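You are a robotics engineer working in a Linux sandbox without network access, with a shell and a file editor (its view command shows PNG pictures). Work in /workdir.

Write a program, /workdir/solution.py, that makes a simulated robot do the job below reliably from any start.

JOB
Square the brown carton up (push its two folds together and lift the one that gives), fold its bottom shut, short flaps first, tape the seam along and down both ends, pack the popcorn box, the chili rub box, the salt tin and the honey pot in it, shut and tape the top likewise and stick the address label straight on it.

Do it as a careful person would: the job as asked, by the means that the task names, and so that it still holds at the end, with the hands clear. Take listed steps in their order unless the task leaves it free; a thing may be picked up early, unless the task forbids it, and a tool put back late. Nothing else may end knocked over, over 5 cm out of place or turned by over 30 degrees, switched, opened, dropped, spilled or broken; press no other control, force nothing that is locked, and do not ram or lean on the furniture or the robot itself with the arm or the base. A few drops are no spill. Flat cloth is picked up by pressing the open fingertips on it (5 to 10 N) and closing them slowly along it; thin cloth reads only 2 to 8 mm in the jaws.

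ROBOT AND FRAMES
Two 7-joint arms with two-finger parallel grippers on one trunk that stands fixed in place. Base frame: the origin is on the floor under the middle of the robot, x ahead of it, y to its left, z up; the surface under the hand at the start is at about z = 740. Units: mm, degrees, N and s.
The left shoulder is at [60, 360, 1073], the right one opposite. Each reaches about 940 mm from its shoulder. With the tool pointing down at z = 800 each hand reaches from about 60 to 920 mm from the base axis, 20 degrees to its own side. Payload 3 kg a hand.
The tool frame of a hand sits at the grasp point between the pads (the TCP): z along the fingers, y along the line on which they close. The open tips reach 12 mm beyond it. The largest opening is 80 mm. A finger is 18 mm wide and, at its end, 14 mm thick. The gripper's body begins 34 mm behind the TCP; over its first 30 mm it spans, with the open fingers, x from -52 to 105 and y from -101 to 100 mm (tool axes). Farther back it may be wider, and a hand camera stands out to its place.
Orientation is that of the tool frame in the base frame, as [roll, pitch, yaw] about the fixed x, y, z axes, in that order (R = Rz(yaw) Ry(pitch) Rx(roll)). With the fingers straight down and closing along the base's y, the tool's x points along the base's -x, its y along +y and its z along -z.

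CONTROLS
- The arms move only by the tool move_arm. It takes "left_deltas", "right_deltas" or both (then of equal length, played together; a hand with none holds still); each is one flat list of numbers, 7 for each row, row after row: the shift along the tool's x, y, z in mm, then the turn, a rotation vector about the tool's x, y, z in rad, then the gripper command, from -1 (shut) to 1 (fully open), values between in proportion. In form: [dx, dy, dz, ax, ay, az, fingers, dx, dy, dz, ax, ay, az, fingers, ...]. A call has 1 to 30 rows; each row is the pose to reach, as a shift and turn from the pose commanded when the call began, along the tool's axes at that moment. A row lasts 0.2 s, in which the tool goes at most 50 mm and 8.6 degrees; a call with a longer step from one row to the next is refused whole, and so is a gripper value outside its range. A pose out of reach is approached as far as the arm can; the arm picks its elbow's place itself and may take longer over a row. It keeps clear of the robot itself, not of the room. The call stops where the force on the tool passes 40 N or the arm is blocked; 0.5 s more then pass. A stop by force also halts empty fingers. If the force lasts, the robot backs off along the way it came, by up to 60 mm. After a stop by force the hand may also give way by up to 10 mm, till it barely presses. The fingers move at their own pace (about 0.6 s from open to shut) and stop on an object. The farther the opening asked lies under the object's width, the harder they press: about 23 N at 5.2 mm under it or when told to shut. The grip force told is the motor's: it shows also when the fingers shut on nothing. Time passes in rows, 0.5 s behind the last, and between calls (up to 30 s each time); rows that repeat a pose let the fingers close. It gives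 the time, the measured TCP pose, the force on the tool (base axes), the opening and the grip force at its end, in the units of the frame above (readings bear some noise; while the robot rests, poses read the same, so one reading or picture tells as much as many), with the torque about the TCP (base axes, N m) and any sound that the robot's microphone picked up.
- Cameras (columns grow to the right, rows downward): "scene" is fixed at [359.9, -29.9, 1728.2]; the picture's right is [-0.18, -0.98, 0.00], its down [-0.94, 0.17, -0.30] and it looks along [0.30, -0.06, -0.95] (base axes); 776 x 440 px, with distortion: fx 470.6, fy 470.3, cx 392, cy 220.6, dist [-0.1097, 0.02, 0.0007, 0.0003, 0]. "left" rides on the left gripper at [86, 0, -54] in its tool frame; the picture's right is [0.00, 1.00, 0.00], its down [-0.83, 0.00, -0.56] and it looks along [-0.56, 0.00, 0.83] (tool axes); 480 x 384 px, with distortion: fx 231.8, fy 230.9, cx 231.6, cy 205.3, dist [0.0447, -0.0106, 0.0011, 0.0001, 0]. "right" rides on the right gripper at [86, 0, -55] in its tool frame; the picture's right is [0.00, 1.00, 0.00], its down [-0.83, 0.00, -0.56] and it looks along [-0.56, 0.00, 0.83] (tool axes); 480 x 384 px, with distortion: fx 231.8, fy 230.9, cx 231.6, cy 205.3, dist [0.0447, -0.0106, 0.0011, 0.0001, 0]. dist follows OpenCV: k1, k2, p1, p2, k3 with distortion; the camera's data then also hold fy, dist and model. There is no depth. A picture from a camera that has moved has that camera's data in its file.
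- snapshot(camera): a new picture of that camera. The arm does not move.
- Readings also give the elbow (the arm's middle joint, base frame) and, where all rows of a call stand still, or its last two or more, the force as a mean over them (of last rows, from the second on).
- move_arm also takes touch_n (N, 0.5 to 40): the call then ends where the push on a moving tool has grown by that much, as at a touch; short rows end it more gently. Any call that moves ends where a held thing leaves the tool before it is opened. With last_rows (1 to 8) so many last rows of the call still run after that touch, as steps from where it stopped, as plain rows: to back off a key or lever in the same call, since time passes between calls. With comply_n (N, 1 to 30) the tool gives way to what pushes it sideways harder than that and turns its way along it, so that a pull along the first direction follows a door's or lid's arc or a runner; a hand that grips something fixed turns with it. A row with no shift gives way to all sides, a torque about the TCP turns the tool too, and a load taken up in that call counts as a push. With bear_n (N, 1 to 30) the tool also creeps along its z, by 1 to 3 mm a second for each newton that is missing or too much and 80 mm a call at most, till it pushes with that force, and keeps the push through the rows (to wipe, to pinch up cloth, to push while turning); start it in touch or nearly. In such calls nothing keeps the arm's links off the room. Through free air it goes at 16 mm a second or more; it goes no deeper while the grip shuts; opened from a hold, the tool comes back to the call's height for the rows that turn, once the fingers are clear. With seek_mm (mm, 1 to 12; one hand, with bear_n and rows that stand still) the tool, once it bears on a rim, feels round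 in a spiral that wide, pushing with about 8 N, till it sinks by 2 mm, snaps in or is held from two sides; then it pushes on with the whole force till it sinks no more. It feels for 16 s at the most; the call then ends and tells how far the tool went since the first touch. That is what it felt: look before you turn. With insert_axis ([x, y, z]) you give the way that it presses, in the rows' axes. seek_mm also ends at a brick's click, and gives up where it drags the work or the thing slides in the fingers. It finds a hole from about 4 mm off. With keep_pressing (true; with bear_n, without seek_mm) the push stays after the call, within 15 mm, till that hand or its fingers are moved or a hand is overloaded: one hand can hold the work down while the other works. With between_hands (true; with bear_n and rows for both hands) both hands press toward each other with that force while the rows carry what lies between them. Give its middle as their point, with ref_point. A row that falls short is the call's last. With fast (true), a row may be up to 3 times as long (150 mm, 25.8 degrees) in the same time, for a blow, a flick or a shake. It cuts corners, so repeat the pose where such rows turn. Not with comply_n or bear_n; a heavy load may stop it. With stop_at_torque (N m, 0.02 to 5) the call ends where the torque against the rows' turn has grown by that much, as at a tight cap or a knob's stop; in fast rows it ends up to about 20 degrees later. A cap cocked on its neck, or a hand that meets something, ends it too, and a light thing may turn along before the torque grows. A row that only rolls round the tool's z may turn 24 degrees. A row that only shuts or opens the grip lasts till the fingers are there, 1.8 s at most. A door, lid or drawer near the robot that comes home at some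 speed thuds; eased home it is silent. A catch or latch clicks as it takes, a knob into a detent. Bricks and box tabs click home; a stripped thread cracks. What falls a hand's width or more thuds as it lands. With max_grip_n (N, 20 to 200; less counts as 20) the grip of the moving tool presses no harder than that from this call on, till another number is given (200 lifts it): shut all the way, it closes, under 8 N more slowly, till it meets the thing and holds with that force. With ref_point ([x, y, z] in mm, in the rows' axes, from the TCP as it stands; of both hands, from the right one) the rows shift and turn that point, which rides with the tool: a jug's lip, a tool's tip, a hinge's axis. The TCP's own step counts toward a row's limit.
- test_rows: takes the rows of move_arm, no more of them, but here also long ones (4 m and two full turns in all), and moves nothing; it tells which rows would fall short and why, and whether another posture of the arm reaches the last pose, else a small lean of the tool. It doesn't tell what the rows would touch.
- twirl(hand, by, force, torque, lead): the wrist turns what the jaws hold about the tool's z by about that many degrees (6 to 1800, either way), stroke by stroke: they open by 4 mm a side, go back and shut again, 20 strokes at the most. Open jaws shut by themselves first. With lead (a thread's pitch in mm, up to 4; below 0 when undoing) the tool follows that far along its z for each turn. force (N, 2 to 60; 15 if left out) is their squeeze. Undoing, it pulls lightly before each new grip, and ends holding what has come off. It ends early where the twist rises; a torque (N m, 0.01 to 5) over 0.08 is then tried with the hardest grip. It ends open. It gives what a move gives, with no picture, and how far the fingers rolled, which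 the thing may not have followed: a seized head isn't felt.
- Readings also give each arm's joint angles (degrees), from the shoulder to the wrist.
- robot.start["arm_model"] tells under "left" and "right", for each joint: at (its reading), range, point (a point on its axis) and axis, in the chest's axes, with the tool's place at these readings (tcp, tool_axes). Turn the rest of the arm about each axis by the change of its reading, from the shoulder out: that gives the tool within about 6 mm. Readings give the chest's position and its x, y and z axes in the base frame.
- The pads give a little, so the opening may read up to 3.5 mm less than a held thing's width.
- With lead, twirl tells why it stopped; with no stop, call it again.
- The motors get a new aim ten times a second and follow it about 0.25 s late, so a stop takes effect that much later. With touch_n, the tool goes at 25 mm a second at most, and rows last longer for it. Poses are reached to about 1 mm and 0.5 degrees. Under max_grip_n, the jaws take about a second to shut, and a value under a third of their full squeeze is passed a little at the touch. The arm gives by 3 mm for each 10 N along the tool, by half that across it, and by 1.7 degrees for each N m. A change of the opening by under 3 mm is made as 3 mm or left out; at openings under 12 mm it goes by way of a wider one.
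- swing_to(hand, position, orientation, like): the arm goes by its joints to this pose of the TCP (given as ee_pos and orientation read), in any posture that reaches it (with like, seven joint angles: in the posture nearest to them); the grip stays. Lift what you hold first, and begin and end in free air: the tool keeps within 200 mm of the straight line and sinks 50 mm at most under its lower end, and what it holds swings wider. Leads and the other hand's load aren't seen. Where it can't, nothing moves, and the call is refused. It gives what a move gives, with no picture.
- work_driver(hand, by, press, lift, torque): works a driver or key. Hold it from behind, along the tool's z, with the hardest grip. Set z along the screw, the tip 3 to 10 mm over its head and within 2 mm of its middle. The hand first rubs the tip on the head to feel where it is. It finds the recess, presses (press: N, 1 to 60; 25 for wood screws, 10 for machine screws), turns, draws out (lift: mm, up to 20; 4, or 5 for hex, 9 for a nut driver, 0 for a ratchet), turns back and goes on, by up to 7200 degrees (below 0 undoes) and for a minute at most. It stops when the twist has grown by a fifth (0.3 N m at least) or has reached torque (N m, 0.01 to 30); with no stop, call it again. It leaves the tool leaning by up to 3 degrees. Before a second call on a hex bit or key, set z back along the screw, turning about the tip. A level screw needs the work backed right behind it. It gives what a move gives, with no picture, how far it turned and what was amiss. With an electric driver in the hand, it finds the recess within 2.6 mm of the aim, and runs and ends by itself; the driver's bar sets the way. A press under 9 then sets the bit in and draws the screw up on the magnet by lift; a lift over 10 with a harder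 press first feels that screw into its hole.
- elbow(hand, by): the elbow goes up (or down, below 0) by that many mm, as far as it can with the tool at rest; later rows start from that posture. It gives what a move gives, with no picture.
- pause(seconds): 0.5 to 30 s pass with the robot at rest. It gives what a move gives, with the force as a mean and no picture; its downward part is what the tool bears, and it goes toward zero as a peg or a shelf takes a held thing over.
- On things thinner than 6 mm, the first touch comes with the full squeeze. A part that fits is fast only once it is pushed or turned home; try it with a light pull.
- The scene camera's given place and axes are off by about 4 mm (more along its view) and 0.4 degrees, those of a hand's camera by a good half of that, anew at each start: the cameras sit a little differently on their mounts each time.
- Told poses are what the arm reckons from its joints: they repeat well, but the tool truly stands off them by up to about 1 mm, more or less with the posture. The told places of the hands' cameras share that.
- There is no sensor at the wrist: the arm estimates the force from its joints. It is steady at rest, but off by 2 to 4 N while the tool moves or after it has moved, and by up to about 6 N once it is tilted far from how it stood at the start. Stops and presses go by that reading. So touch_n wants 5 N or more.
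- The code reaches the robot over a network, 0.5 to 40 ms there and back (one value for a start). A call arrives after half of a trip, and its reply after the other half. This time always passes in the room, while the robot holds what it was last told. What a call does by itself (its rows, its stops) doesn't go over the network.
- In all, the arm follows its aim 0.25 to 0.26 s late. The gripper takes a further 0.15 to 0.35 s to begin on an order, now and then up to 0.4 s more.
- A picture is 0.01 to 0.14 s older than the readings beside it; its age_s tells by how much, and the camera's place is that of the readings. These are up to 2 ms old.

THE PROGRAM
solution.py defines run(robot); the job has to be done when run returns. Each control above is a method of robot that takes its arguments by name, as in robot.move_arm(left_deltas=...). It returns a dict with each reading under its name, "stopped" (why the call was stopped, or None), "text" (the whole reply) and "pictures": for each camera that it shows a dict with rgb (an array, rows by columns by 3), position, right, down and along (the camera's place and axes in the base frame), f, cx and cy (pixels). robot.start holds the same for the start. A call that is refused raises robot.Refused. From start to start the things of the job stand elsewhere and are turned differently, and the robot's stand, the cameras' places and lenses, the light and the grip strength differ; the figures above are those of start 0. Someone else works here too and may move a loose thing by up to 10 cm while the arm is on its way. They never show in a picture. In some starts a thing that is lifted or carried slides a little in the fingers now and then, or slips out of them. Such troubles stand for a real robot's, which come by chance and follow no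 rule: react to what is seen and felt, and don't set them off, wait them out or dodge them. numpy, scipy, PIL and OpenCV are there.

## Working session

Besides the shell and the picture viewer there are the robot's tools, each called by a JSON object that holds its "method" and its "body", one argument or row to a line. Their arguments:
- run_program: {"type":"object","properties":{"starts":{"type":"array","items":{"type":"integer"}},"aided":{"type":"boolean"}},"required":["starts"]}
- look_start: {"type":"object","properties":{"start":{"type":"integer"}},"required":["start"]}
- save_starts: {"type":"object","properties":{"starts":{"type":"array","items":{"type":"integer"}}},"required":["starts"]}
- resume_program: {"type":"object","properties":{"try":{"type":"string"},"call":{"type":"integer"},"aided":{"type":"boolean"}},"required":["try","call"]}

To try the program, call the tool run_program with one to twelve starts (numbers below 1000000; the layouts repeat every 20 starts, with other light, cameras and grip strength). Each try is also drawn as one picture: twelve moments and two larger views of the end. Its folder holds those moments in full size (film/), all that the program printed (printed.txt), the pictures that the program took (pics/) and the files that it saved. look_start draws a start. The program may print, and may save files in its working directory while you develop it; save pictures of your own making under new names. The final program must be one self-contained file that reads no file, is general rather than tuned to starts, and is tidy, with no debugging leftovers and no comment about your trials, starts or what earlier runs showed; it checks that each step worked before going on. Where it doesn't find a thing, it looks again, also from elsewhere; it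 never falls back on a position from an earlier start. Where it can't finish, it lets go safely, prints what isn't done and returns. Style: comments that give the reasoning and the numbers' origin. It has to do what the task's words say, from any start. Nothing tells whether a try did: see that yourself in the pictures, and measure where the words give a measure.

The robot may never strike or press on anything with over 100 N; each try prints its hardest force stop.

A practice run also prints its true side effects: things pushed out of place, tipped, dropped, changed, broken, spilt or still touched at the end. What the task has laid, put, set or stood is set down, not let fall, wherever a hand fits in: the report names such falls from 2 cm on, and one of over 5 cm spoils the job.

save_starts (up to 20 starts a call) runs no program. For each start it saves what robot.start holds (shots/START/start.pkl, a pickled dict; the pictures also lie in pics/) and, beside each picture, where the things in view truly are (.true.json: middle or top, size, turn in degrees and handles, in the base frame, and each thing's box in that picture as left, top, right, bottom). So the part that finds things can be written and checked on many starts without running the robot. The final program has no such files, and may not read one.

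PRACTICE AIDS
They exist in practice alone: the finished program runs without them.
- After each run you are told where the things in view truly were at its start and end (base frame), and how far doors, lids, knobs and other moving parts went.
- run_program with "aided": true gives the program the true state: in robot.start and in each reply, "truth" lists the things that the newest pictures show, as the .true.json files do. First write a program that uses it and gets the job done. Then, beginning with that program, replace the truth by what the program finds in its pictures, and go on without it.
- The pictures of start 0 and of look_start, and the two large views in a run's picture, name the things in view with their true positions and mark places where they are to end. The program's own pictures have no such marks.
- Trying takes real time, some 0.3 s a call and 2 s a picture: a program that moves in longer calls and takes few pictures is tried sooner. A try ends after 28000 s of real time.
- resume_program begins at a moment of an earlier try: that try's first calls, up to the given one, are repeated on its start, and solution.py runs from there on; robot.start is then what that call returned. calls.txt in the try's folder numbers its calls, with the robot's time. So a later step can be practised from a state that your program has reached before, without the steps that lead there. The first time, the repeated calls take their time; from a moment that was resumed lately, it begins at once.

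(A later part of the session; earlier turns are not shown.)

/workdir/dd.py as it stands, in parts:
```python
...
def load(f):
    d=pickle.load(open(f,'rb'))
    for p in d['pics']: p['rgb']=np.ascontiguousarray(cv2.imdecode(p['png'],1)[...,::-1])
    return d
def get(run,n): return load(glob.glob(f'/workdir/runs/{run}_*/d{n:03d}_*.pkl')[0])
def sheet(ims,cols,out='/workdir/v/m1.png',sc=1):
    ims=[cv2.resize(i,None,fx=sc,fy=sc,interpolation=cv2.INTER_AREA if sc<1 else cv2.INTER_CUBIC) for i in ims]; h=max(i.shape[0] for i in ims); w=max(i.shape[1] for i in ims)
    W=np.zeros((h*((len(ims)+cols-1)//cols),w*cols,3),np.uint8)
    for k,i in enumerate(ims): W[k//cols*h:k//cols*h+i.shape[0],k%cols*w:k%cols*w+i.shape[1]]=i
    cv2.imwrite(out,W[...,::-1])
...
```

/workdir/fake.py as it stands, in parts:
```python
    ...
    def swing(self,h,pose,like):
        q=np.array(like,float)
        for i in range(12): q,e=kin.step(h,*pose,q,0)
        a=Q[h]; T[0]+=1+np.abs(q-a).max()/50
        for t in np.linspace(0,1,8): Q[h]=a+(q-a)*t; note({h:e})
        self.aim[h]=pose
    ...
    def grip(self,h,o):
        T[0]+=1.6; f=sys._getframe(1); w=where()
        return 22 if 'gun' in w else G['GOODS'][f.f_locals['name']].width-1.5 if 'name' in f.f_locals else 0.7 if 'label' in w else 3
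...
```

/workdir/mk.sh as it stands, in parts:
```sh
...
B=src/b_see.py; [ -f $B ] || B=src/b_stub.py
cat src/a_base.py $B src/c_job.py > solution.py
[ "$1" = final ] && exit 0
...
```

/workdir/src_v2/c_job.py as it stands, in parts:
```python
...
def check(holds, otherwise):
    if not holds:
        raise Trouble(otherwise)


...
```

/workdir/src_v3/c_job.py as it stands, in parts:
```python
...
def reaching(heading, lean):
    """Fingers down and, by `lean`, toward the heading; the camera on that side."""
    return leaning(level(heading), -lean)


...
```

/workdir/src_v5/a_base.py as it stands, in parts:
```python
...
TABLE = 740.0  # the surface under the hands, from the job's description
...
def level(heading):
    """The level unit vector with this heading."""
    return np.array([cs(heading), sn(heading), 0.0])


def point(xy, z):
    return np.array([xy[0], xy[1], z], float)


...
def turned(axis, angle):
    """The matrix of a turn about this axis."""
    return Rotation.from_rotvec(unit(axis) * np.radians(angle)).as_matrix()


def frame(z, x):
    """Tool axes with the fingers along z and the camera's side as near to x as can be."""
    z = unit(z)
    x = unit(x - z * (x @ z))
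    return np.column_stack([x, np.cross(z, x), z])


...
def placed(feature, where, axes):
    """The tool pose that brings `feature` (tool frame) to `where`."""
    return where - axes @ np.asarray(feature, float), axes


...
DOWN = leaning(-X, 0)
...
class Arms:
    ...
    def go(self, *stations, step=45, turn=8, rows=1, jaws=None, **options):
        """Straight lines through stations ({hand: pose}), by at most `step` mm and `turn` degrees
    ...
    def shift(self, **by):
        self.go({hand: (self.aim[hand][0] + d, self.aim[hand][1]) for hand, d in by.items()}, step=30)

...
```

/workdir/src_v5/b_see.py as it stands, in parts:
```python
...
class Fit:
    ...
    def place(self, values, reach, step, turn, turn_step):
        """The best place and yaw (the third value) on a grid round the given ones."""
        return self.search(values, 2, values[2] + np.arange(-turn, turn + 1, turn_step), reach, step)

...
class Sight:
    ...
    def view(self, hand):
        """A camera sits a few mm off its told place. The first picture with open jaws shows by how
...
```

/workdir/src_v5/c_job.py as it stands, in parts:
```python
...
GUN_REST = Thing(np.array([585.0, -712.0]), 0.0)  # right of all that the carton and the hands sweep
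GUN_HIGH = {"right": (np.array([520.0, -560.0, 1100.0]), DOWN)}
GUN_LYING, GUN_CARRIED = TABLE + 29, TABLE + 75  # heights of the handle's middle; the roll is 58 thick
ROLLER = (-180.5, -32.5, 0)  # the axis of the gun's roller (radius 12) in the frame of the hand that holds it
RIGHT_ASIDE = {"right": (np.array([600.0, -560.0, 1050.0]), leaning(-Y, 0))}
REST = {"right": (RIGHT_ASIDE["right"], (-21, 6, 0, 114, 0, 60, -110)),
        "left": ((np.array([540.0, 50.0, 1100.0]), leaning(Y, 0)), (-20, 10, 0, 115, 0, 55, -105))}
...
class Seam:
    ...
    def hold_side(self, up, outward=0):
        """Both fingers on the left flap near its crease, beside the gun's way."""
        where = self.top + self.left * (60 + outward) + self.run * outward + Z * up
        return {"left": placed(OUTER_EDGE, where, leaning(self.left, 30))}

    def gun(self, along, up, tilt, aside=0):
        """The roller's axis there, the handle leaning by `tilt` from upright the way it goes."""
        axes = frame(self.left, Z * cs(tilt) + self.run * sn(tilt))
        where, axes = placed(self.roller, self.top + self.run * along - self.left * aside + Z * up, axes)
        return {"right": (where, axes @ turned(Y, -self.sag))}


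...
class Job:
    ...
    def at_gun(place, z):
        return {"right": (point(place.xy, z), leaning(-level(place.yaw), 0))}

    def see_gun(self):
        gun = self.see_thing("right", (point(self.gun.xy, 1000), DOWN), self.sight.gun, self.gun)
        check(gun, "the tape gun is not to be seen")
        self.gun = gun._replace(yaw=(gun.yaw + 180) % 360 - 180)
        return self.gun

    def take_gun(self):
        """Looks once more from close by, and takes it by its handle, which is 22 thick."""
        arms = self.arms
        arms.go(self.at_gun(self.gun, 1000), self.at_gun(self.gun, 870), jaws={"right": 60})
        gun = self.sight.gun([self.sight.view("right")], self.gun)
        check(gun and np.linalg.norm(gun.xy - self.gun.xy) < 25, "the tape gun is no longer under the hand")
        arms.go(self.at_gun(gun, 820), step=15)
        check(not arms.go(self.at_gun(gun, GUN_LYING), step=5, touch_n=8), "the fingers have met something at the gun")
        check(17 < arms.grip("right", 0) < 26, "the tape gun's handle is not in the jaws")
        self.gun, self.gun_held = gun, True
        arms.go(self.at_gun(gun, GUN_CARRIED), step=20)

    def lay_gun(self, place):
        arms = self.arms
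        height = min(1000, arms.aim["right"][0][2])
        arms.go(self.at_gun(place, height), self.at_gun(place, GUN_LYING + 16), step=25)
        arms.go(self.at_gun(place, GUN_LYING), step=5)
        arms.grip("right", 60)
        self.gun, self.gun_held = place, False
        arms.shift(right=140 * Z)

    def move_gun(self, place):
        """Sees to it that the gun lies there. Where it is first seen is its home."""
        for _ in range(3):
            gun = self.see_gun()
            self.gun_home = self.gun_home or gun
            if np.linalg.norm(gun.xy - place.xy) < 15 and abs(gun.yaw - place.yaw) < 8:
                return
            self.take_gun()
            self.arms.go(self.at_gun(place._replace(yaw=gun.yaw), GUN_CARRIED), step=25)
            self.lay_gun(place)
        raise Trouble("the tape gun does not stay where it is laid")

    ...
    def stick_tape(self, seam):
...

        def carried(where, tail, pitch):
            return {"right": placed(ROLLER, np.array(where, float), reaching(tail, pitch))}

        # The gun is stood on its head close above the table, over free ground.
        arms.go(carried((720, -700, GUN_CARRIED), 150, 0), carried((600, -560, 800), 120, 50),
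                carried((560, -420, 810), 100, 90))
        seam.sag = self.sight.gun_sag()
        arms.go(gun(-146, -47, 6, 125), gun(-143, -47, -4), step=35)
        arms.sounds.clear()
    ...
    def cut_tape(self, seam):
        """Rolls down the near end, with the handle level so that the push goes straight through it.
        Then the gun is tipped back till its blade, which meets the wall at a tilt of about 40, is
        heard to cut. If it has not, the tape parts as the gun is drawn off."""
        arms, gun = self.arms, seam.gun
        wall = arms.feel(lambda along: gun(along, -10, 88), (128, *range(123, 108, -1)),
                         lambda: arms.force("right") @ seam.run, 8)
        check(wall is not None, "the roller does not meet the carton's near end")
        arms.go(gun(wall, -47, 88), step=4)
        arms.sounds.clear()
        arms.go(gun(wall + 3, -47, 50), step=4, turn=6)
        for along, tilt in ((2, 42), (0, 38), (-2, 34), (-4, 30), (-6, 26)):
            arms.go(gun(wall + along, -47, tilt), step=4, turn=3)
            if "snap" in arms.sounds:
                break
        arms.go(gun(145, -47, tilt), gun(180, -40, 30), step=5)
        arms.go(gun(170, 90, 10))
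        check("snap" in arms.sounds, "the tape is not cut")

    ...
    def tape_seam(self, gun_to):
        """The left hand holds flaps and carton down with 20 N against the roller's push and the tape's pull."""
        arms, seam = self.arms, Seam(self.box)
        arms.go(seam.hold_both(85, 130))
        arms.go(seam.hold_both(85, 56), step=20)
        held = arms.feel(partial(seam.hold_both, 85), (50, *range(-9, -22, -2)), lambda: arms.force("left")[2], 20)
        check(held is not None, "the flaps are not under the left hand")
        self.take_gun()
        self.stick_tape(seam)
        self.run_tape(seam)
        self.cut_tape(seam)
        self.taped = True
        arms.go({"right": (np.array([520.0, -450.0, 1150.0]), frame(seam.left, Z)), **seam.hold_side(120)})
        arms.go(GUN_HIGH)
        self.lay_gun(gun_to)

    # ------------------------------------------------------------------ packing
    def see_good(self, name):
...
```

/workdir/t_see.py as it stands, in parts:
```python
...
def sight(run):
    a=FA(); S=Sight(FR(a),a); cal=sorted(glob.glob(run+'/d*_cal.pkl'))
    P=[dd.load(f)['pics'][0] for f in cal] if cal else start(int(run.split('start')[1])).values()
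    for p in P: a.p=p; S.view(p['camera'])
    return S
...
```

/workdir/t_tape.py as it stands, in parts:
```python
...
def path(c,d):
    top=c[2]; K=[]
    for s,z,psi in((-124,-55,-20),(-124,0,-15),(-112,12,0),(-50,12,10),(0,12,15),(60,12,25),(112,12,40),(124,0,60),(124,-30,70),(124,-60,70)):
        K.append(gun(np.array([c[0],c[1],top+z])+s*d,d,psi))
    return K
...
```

```bash
cd /workdir && cat dd.py | head -40; cat mont.py; ls runs/077_start41/film runs/077_start41/pics | head -40; python - <<'E'
import pickle,cv2,numpy as np
ims=[]
for s,ds in((71,(16,18,19)),(41,(16,17,18))):
    row=[]
    for d in ds:
        D=pickle.load(open(f'/workdir/runs/077_start{s}/d{d:03d}_gun.pkl','rb')); row.append(cv2.imdecode(D['pics'][0]['png'],1)); print(s,d,D['T'].get('red tape gun'))
    ims.append(np.hstack(row))
cv2.imwrite('/tmp/m.png',np.vstack(ims))
E
```

```text
import pickle,glob,cv2,numpy as np
def load(f):
    d=pickle.load(open(f,'rb'))
    for p in d['pics']: p['rgb']=np.ascontiguousarray(cv2.imdecode(p['png'],1)[...,::-1])
    return d
def get(run,n): return load(glob.glob(f'/workdir/runs/{run}_*/d{n:03d}_*.pkl')[0])
def sheet(ims,cols,out='/workdir/v/m1.png',sc=1):
    ims=[cv2.resize(i,None,fx=sc,fy=sc,interpolation=cv2.INTER_AREA if sc<1 else cv2.INTER_CUBIC) for i in ims]; h=max(i.shape[0] for i in ims); w=max(i.shape[1] for i in ims)
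    W=np.zeros((h*((len(ims)+cols-1)//cols),w*cols,3),np.uint8)
    for k,i in enumerate(ims): W[k//cols*h:k//cols*h+i.shape[0],k%cols*w:k%cols*w+i.shape[1]]=i
    cv2.imwrite(out,W[...,::-1])
if __name__=='__main__':
    import sys
    sheet([p['rgb'] for n in sys.argv[3:] for p in get(sys.argv[1],int(n))['pics']],int(sys.argv[2]))
import sys
from PIL import Image, ImageDraw
# usage: mont.py out cols scale files...
out,cols,sc=sys.argv[1],int(sys.argv[2]),float(sys.argv[3]); fs=sys.argv[4:]
ims=[Image.open(f).convert('RGB') for f in fs]
ims=[i.resize((int(i.width*sc),int(i.height*sc)),Image.LANCZOS) for i in ims]
w=max(i.width for i in ims);h=max(i.height for i in ims)
W=Image.new('RGB',(w*cols,h*((len(ims)+cols-1)//cols)))
for k,(i,f) in enumerate(zip(ims,fs)):
    ImageDraw.Draw(i).text((3,3),f.split('/')[-1],fill=(255,0,0)); W.paste(i,((k%cols)*w,(k//cols)*h))
W.save(out)
runs/077_start41/film:
00_0s.png
01_24s.png
02_43s.png
03_73s.png
04_91s.png
05_117s.png
06_141s.png
07_181s.png
08_216s.png
09_270s.png
10_317s.png
11_374s.png

runs/077_start41/pics:
000_left.json
000_left.png
000_right.json
000_right.png
000_scene.json
000_scene.png
002_right.json
002_right.png
004_right.json
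004_right.png
018_right.json
018_right.png
023_left.json
023_left.png
024_right.json
024_right.png
036_left.json
036_left.png
037_right.json
037_right.png
054_left.json
054_left.png
055_right.json
055_right.png
073_left.json
71 16 {'name': 'red tape gun', 'centre': [858.0, -284.0, 818.0], 'size': [307.0, 125.0, 58.0], 'yaw': -143.0, 'tilt': 90, 'foot_top_z': [693.0, 943.0], 'handles': [[919.0, -239.0, 875.0]]}
71 18 {'name': 'red tape gun', 'centre': [858.0, -284.0, 818.0], 'size': [307.0, 125.0, 58.0], 'yaw': -143.0, 'tilt': 90, 'foot_top_z': [693.0, 943.0], 'handles': [[919.0, -239.0, 875.0]]}
71 19 {'name': 'red tape gun', 'centre': [858.0, -284.0, 818.0], 'size': [307.0, 125.0, 58.0], 'yaw': -143.0, 'tilt': 90, 'foot_top_z': [693.0, 943.0], 'handles': [[919.0, -239.0, 875.0]]}
41 16 {'name': 'red tape gun', 'centre': [745.0, -306.0, 794.0], 'size': [307.0, 125.0, 58.0], 'yaw': -156.0, 'tilt': 90, 'foot_top_z': [693.0, 894.0], 'handles': [[832.0, -269.0, 786.0]]}
41 17 {'name': 'red tape gun', 'centre': [745.0, -306.0, 794.0], 'size': [307.0, 125.0, 58.0], 'yaw': -156.0, 'tilt': 90, 'foot_top_z': [693.0, 894.0], 'handles': [[832.0, -269.0, 786.0]]}
41 18 {'name': 'red tape gun', 'centre': [745.0, -306.0, 794.0], 'size': [307.0, 125.0, 58.0], 'yaw': -156.0, 'tilt': 90, 'foot_top_z': [693.0, 894.0], 'handles': [[832.0, -269.0, 786.0]]}
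```

View /tmp/m.png

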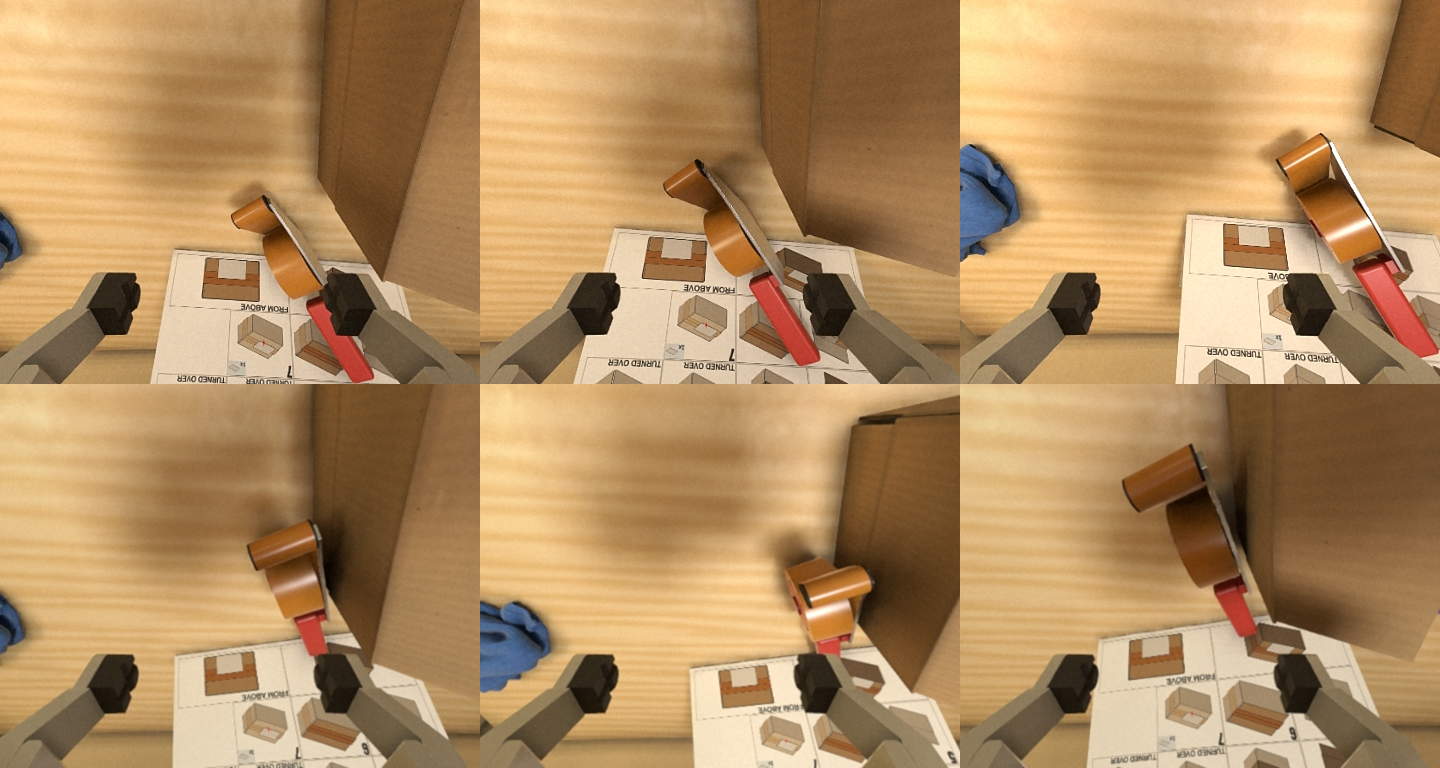

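```bash
cd /workdir && for d in runs/077_*; do echo "$d: $(grep -h 'cut_tape:\|feel cut_tape' $d/log.txt | sed -E 's/.*cut_tape:([0-9]+) L \([^)]*\) R \(([^,]*),[^)]*\) [0-9.]+ ([0-9.]+) ?(.*)/\1[\2]\4/; s/.*feel cut_tape (.*)/| \1/' | sed 's/rip/r/g; s/, /,/g; s/^1[01]//' | tr '\n' ' ')"; done; grep -h "tape left 5\|tape right 5" runs/077_*/log.txt | awk '{$1="";print}' | cut -c1-45 | paste - - - - | column -t -s$'\t' | head -12; grep -h "tape .* 21 " runs/077_*/log.txt | awk '{print $2,$4}' | sort | uniq -c; grep -c CLEAR runs/077_*/log.txt | tr '\n' ' '; python - <<'E'
import sys; sys.path.insert(0,'/workdir')
import dd,glob,cv2,numpy as np
ims=[]
for s in(48,73,78,64):
    for f in sorted(glob.glob(f'/workdir/runs/077_start{s}/d*_mark.pkl')):
        d=dd.load(f)
        if d['tag']=='leg':
            p=d['pics'][0]; c=d['points'].mean(0)-p['position']; u=int(p['f']*(c@p['right'])/(c@p['along'])+p['cx']); v=int(p['f']*(c@p['down'])/(c@p['along'])+p['cy'])
            im=cv2.copyMakeBorder(p['rgb'],100,100,100,100,cv2.BORDER_CONSTANT); ims.append(im[v+30:v+170,u+30:u+170])
dd.sheet(ims,8,'/tmp/m.png',1.4)
E
```

```text
runs/077_start41: 
runs/077_start48: 94[-2.7] 94[-8.3]r 94[-10.1] 94[-10.8] | 121 (5.7,7.6,8.2) 97[-10]r,r 99[-1.9] 99[-2.4] 01[-3.1] 01[-2] 01[-6.9]snap 04[-1.5] 05[-2.1] 94[-3.4] 94[-11.5] | 123 (8.4) 97[-10.8]r,r 99[-1.1]snap,r 01[-2.5] 04[-1.4] 05[-2.2]snap 
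runs/077_start64: 94[-2.6] 94[-11]r | 123 (8.5) 97[-8.2]r 99[-2.1] 99[-3.6] 01[-3.5] 01[-3.1] 01[-2.1] 01[-7.7] 01[-11.8] 04[-1.8] 05[-2.8]snap 94[-2.2] 94[-10.2]r | 123 (8.2) 97[-7.9]r,r 99[-3.2]snap,r 99[-2.8] 01[-4.6] 04[-2.7] 05[-2.7]snap 
runs/077_start65: 94[-1.6] 94[-5.3]r 94[-8.3] 94[-8.3] 94[-8.6] 94[-10.5] | 119 (4,6.9,6.9,7.2,9.3) 97[-7.1]r,r 99[-0.7] 99[-0.4] 01[-0.8] 01[-1.9] 01[-5.6]snap 04[-1.4] 05[-1] 94[0.7] 94[-7.5]r | 123 (8.3) 97[-6.8]r,r 99[-0.8]snap,r 01[-1.1] 04[-0.5] 05[0.2]snap 
runs/077_start71: 
runs/077_start73: 94[-1.7] 94[-6.2]r 94[-6.6] 94[-7.4] 94[-8.3] 94[-9.3] 94[-9.5] | 118 (4.8,5.2,6,7,7.9,8.1) 97[-9.8]r,r 99[-0.5] 99[-0.1] 01[-1.5] 01[0.6] 01[-3.8]snap 04[1] 05[-0.6] 94[-0.9] 94[-6.6]r 94[-9] | 122 (6,8.4) 97[-6.9]r,r 99[-0.2]snap,r 99[-0.3] 01[-1.2] 04[-0.6] 05[-0.4]snap 
runs/077_start75: 94[-0.5] 94[-5]r 94[-6.1] 94[-6.1] 94[-8.5] 94[-9.7] | 119 (4.9,5.9,5.9,8,9.5) 97[-6.5]r,r 99[1.4] 01[0.8] 01[-1.1]snap 04[1.4] 05[0.5] 94[1.7] 94[-6.4]r | 123 (8.3) 97[-4.9]r,r 99[-0.4]snap,r 01[0.2] 04[2.1] 05[3]snap 
runs/077_start76: 94[0.2] 94[-6.4] 94[-7.2] 94[-7.4] 94[-9.4] | 120 (6.8,7.5,7.9,9.9) 97[-7.9]r,r 99[2.2] 01[2] 01[1.7] 01[-1.6]snap 04[2] 05[3.2] 94[1.3] 94[-8.5] | 123 (10.1) 97[-6.1]r,r 99[2.3]snap,r 01[1.5] 04[1.5] 05[1.7]snap 
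runs/077_start77: 94[-2] 94[-8.8]r 94[-9.4] 94[-11.3] | 121 (6.9,7.8,9.5) 97[-12.1]r,r 99[-0.7] 01[-1.2] 01[-2.7] 01[-1.8]snap 04[-0.4] 05[-1.2] 94[-1.8] 94[-3.5]r 94[-7.1] 94[-8.6] 94[-10.2] | 120 (1.6,5.4,6.9,8.4) 97[-12.3]r,r 99[-2.7]snap,r 99[-1.4] 01[-2.2] 04[-1.4] 05[-1.6]snap 
runs/077_start78: 94[1.4] 94[-4.5]r 94[-6.1] 94[-7.9] | 121 (6.2,7.8,9.6) 97[-7.2]r,r 99[2.3] 99[2.1] 01[-0.3] 01[-3.3]snap 04[3.3] 05[1.7] 94[1.5] 94[-6.3]r 94[-6.4] 94[-7.9] | 121 (7.9,7.9,9.3) 97[-8.6]r,r 99[0.8]snap,r 99[2.3] 01[0.4] 04[1] 05[0.1]snap 
runs/077_start79: 94[-0.2] 94[-6.6]r 94[-8.4] | 122 (6.5,8.3) 97[-5.6]r,r 99[-0.4] 01[-1.1] 01[0.6] 01[-4.3]snap 04[0.7] 05[-0.1] 94[-0.5] 94[-5.4]r 94[-7.2] 94[-7] 94[-8.9] | 120 (5,7,6.7,8.6) 97[-7.4]r,r 99[-0.2]snap,r 99[0.7] 01[0] 04[-0.3] 05[0.5]snap 
runs/077_start82: 94[-1.7] 94[-10.6]r | 123 (9) 97[-9.7]r,r 99[-3.4] 01[-3] 01[-3.9] 01[-7.7]snap 04[-1.9] 05[-1.8] 94[-2.9] 94[-9.2]r 94[-10.9] | 122 (6.6,8.3) 97[-8.1]r,r 99[-3]snap,r 99[-2.9] 01[-2.8] 04[-3] 05[-3.2]snap 
     20 left True
runs/077_start41/log.txt:0 runs/077_start48/log.txt:0 runs/077_start64/log.txt:0 runs/077_start65/log.txt:0 runs/077_start71/log.txt:0 runs/077_start73/log.txt:0 runs/077_start75/log.txt:0 runs/077_start76/log.txt:0 runs/077_start77/log.txt:0 runs/077_start78/log.txt:0 runs/077_start79/log.txt:0 runs/077_start82/log.txt:0 bash: column: command not found
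```

View /tmp/m.png

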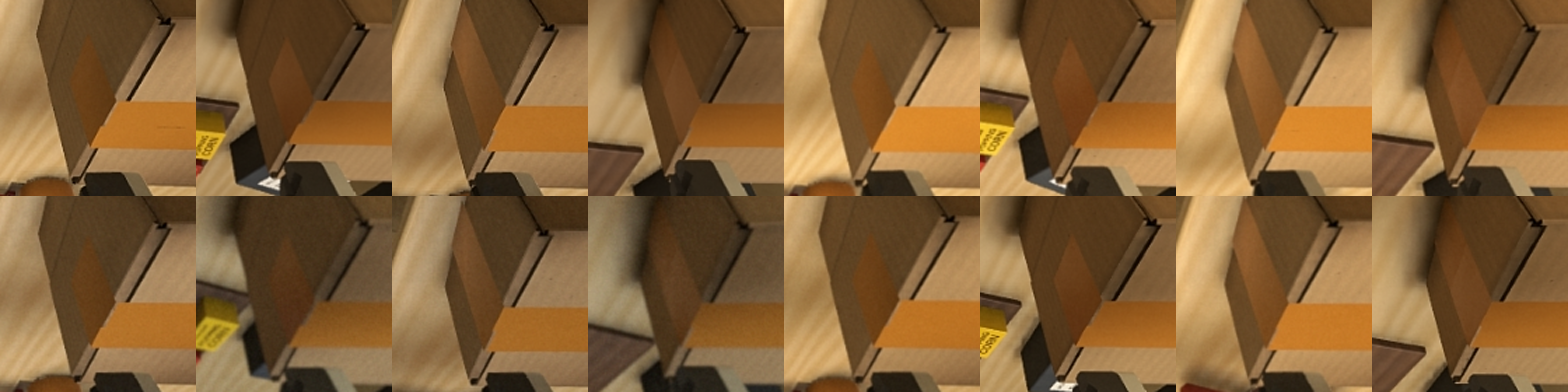

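```bash
cd /workdir && export OMP_NUM_THREADS=1 && python - <<'E'
s=open('src/c_job.py').read()
def rep(a,b):
    global s
    assert s.count(a)==1,(s.count(a),a); s=s.replace(a,b)
rep('''GUN_LYING, GUN_CARRIED = TABLE + 29, TABLE + 75  # heights of the handle's middle; the roll is 58 thick
''','''GUN_LYING, GUN_CARRIED = TABLE + 29, TABLE + 45  # heights of the handle's middle; the roll is 58 thick
''')
rep('''        self.gun, self.gun_held = gun, True
        arms.go(self.at_gun(gun, GUN_CARRIED), step=20)

    def lay_gun(self, place):
        arms = self.arms
        height = min(1000, arms.aim["right"][0][2])
        arms.go(self.at_gun(place, height), self.at_gun(place, GUN_LYING + 16), step=25)
''','''        self.gun, self.gun_held = gun, True

    def raising_gun(self, place):
        """The way from where the gun lies to where it stands on its head, over free ground. The head
        skims the table, so that it cannot sag in a weak grip."""
        tcp, axes = self.at_gun(place, GUN_LYING + 7)["right"]
        start, end = tcp + axes @ ROLLER, np.array([560.0, -420.0, GUN_LYING + 7])
        return [{"right": placed(ROLLER, start + (end - start) * k, reaching(100 + (80 + place.yaw) * (1 - k), 90 * k))}
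                for k in np.linspace(0, 1, 9)]

    def lay_gun(self, place):
        arms = self.arms
''')
rep('''            self.arms.go(self.at_gun(place._replace(yaw=gun.yaw), GUN_CARRIED), step=25)
''','''            self.arms.go(self.at_gun(gun, GUN_CARRIED), self.at_gun(place, GUN_CARRIED), step=25)
''')
rep('''
        def carried(where, tail, pitch):
            return {"right": placed(ROLLER, np.array(where, float), reaching(tail, pitch))}

        # The gun is stood on its head close above the table, over free ground.
        arms.go(carried((720, -700, GUN_CARRIED), 150, 0), carried((600, -560, 800), 120, 50),
                carried((560, -420, 810), 100, 90))
''','''        arms.go(*self.raising_gun(self.gun))
''')
rep('''        arms.go(gun(wall + 3, -47, 50), step=4, turn=6)
''','''        arms.go(*[gun(wall + 3 * k, -47, 88 - 38 * k) for k in np.linspace(0, 1, 9)[1:]])
''')
rep('''        arms.go(gun(170, 90, 10))
        check("snap"''','''        arms.go(gun(180, -30, 15, 140), step=20)
        check("snap"''')
rep('''        arms.go({"right": (np.array([520.0, -450.0, 1150.0]), frame(seam.left, Z)), **seam.hold_side(120)})
        arms.go(GUN_HIGH)
        self.lay_gun(gun_to)
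''','''        arms.go(seam.hold_side(120))
        arms.go(*reversed(self.raising_gun(gun_to)))
        self.lay_gun(gun_to)
''')
rep('''                arms.go(GUN_HIGH)
                self.lay_gun(GUN_REST)
''','''                arms.go(GUN_HIGH)
                arms.go(self.at_gun(GUN_REST, 1000), self.at_gun(GUN_REST, GUN_CARRIED), step=25)
                self.lay_gun(GUN_REST)
''')
open('src/c_job.py','w').write(s)
E
awk 'length>120' src/*.py; python fake.py | grep -E "^(0|5|15|16) "
cat > x8.py <<'E'
def experiment(robot):
    import os,time,dev
    j=Job(robot); a=j.arms; T={t['name']:t for t in robot.start['truth']}
    k=int(abs(T['address label']['centre'][1])) if 'address label' in T else 0
    rng=np.random.default_rng(int(np.asarray(robot.start['pictures']['scene']['rgb'],float).sum()))
    j.see_gun(); j.take_gun(); P=j.raising_gun(j.gun); a.go(*P)
    pitch=rng.choice([90,90,105,115]); xy=(rng.uniform(560,720),rng.uniform(-620,-520)); z=rng.uniform(780,900); tilt=rng.choice([0,0,20,-20]); tail=rng.uniform(80,120)
    ax=reaching(tail,pitch); ax=turned(level(tail),tilt)@ax
    dev.log('drop',os.getcwd(),pitch,np.round(xy),round(z),tilt,round(tail))
    with suppress(Trouble): a.go({'right':placed(ROLLER,point(xy,z),ax)})
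    a.grip('right',80); a.shift(right=-80*a.aim['right'][1][:,2]+40*Z); a.shift(right=(1100-a.aim['right'][0][2])*Z); a.swing('right',*REST['right'])
    pics=[]
    for by in ((0, 0), (-40, -70), (50, 60), (80, -100), (-50, 110)):
        a.go({'right':(np.array([620+by[0],-540+by[1],1030.]),DOWN)}); pics.append(j.sight.view('right').pic)
    T={k:v for p in pics for k,v in p['truth'].items()}; dev.SAVE('fallen',pics,T=T,mount=j.sight.mount_error); dev.log(T.get('red tape gun'))
E
./mk.sh dev x8.py
```

```text
0 t=17 look c375 m41r4 | take_gun c519 m58r4 | move_gun c520 m59r4 | lay_gun c562 m58r2
5 t=282 look c214 m42l4 | tape_seam c194 m42r4 | take_gun c204 m46l7 | stick_tape c55 m30r4 | run_tape c21(24, 0) m11r4 | cut_tape c106 m12r4 | lay_gun c350 m58r2 | watch c184 m42l4 | see_tape c117 m36r4
15 t=658 look c214 m55l4 | tape_seam c194 m42r4 | take_gun c214 m49l2 | stick_tape c55 m28r4 | run_tape c21(24, 0) m16r4 | cut_tape c111 m17r4 | lay_gun c295 m58r4 | watch c183 m53r4 | see_tape c138 m42r4
16 t=661 look c203 m55l4
0 t=17 look c273 m36r4 | take_gun c444 m44l4 | move_gun c445 m44l4 | lay_gun c476 m44l4
5 t=283 look c214 m42l4 | tape_seam c192 m42r4 | take_gun c202 m48l7 | stick_tape c55 m30r4 | run_tape c21(24, 0) m11r4 | cut_tape c105 m12r4 | lay_gun c349 m58r2 | watch c184 m42l4 | see_tape c117 m36r4
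15 t=659 look c214 m55l4 | tape_seam c194 m42r4 | take_gun c214 m49l2 | stick_tape c55 m28r4 | run_tape c21(24, 0) m16r4 | cut_tape c111 m17r4 | lay_gun c295 m58r4 | watch c183 m53r4 | see_tape c138 m42r4
16 t=662 look c203 m55l4
```

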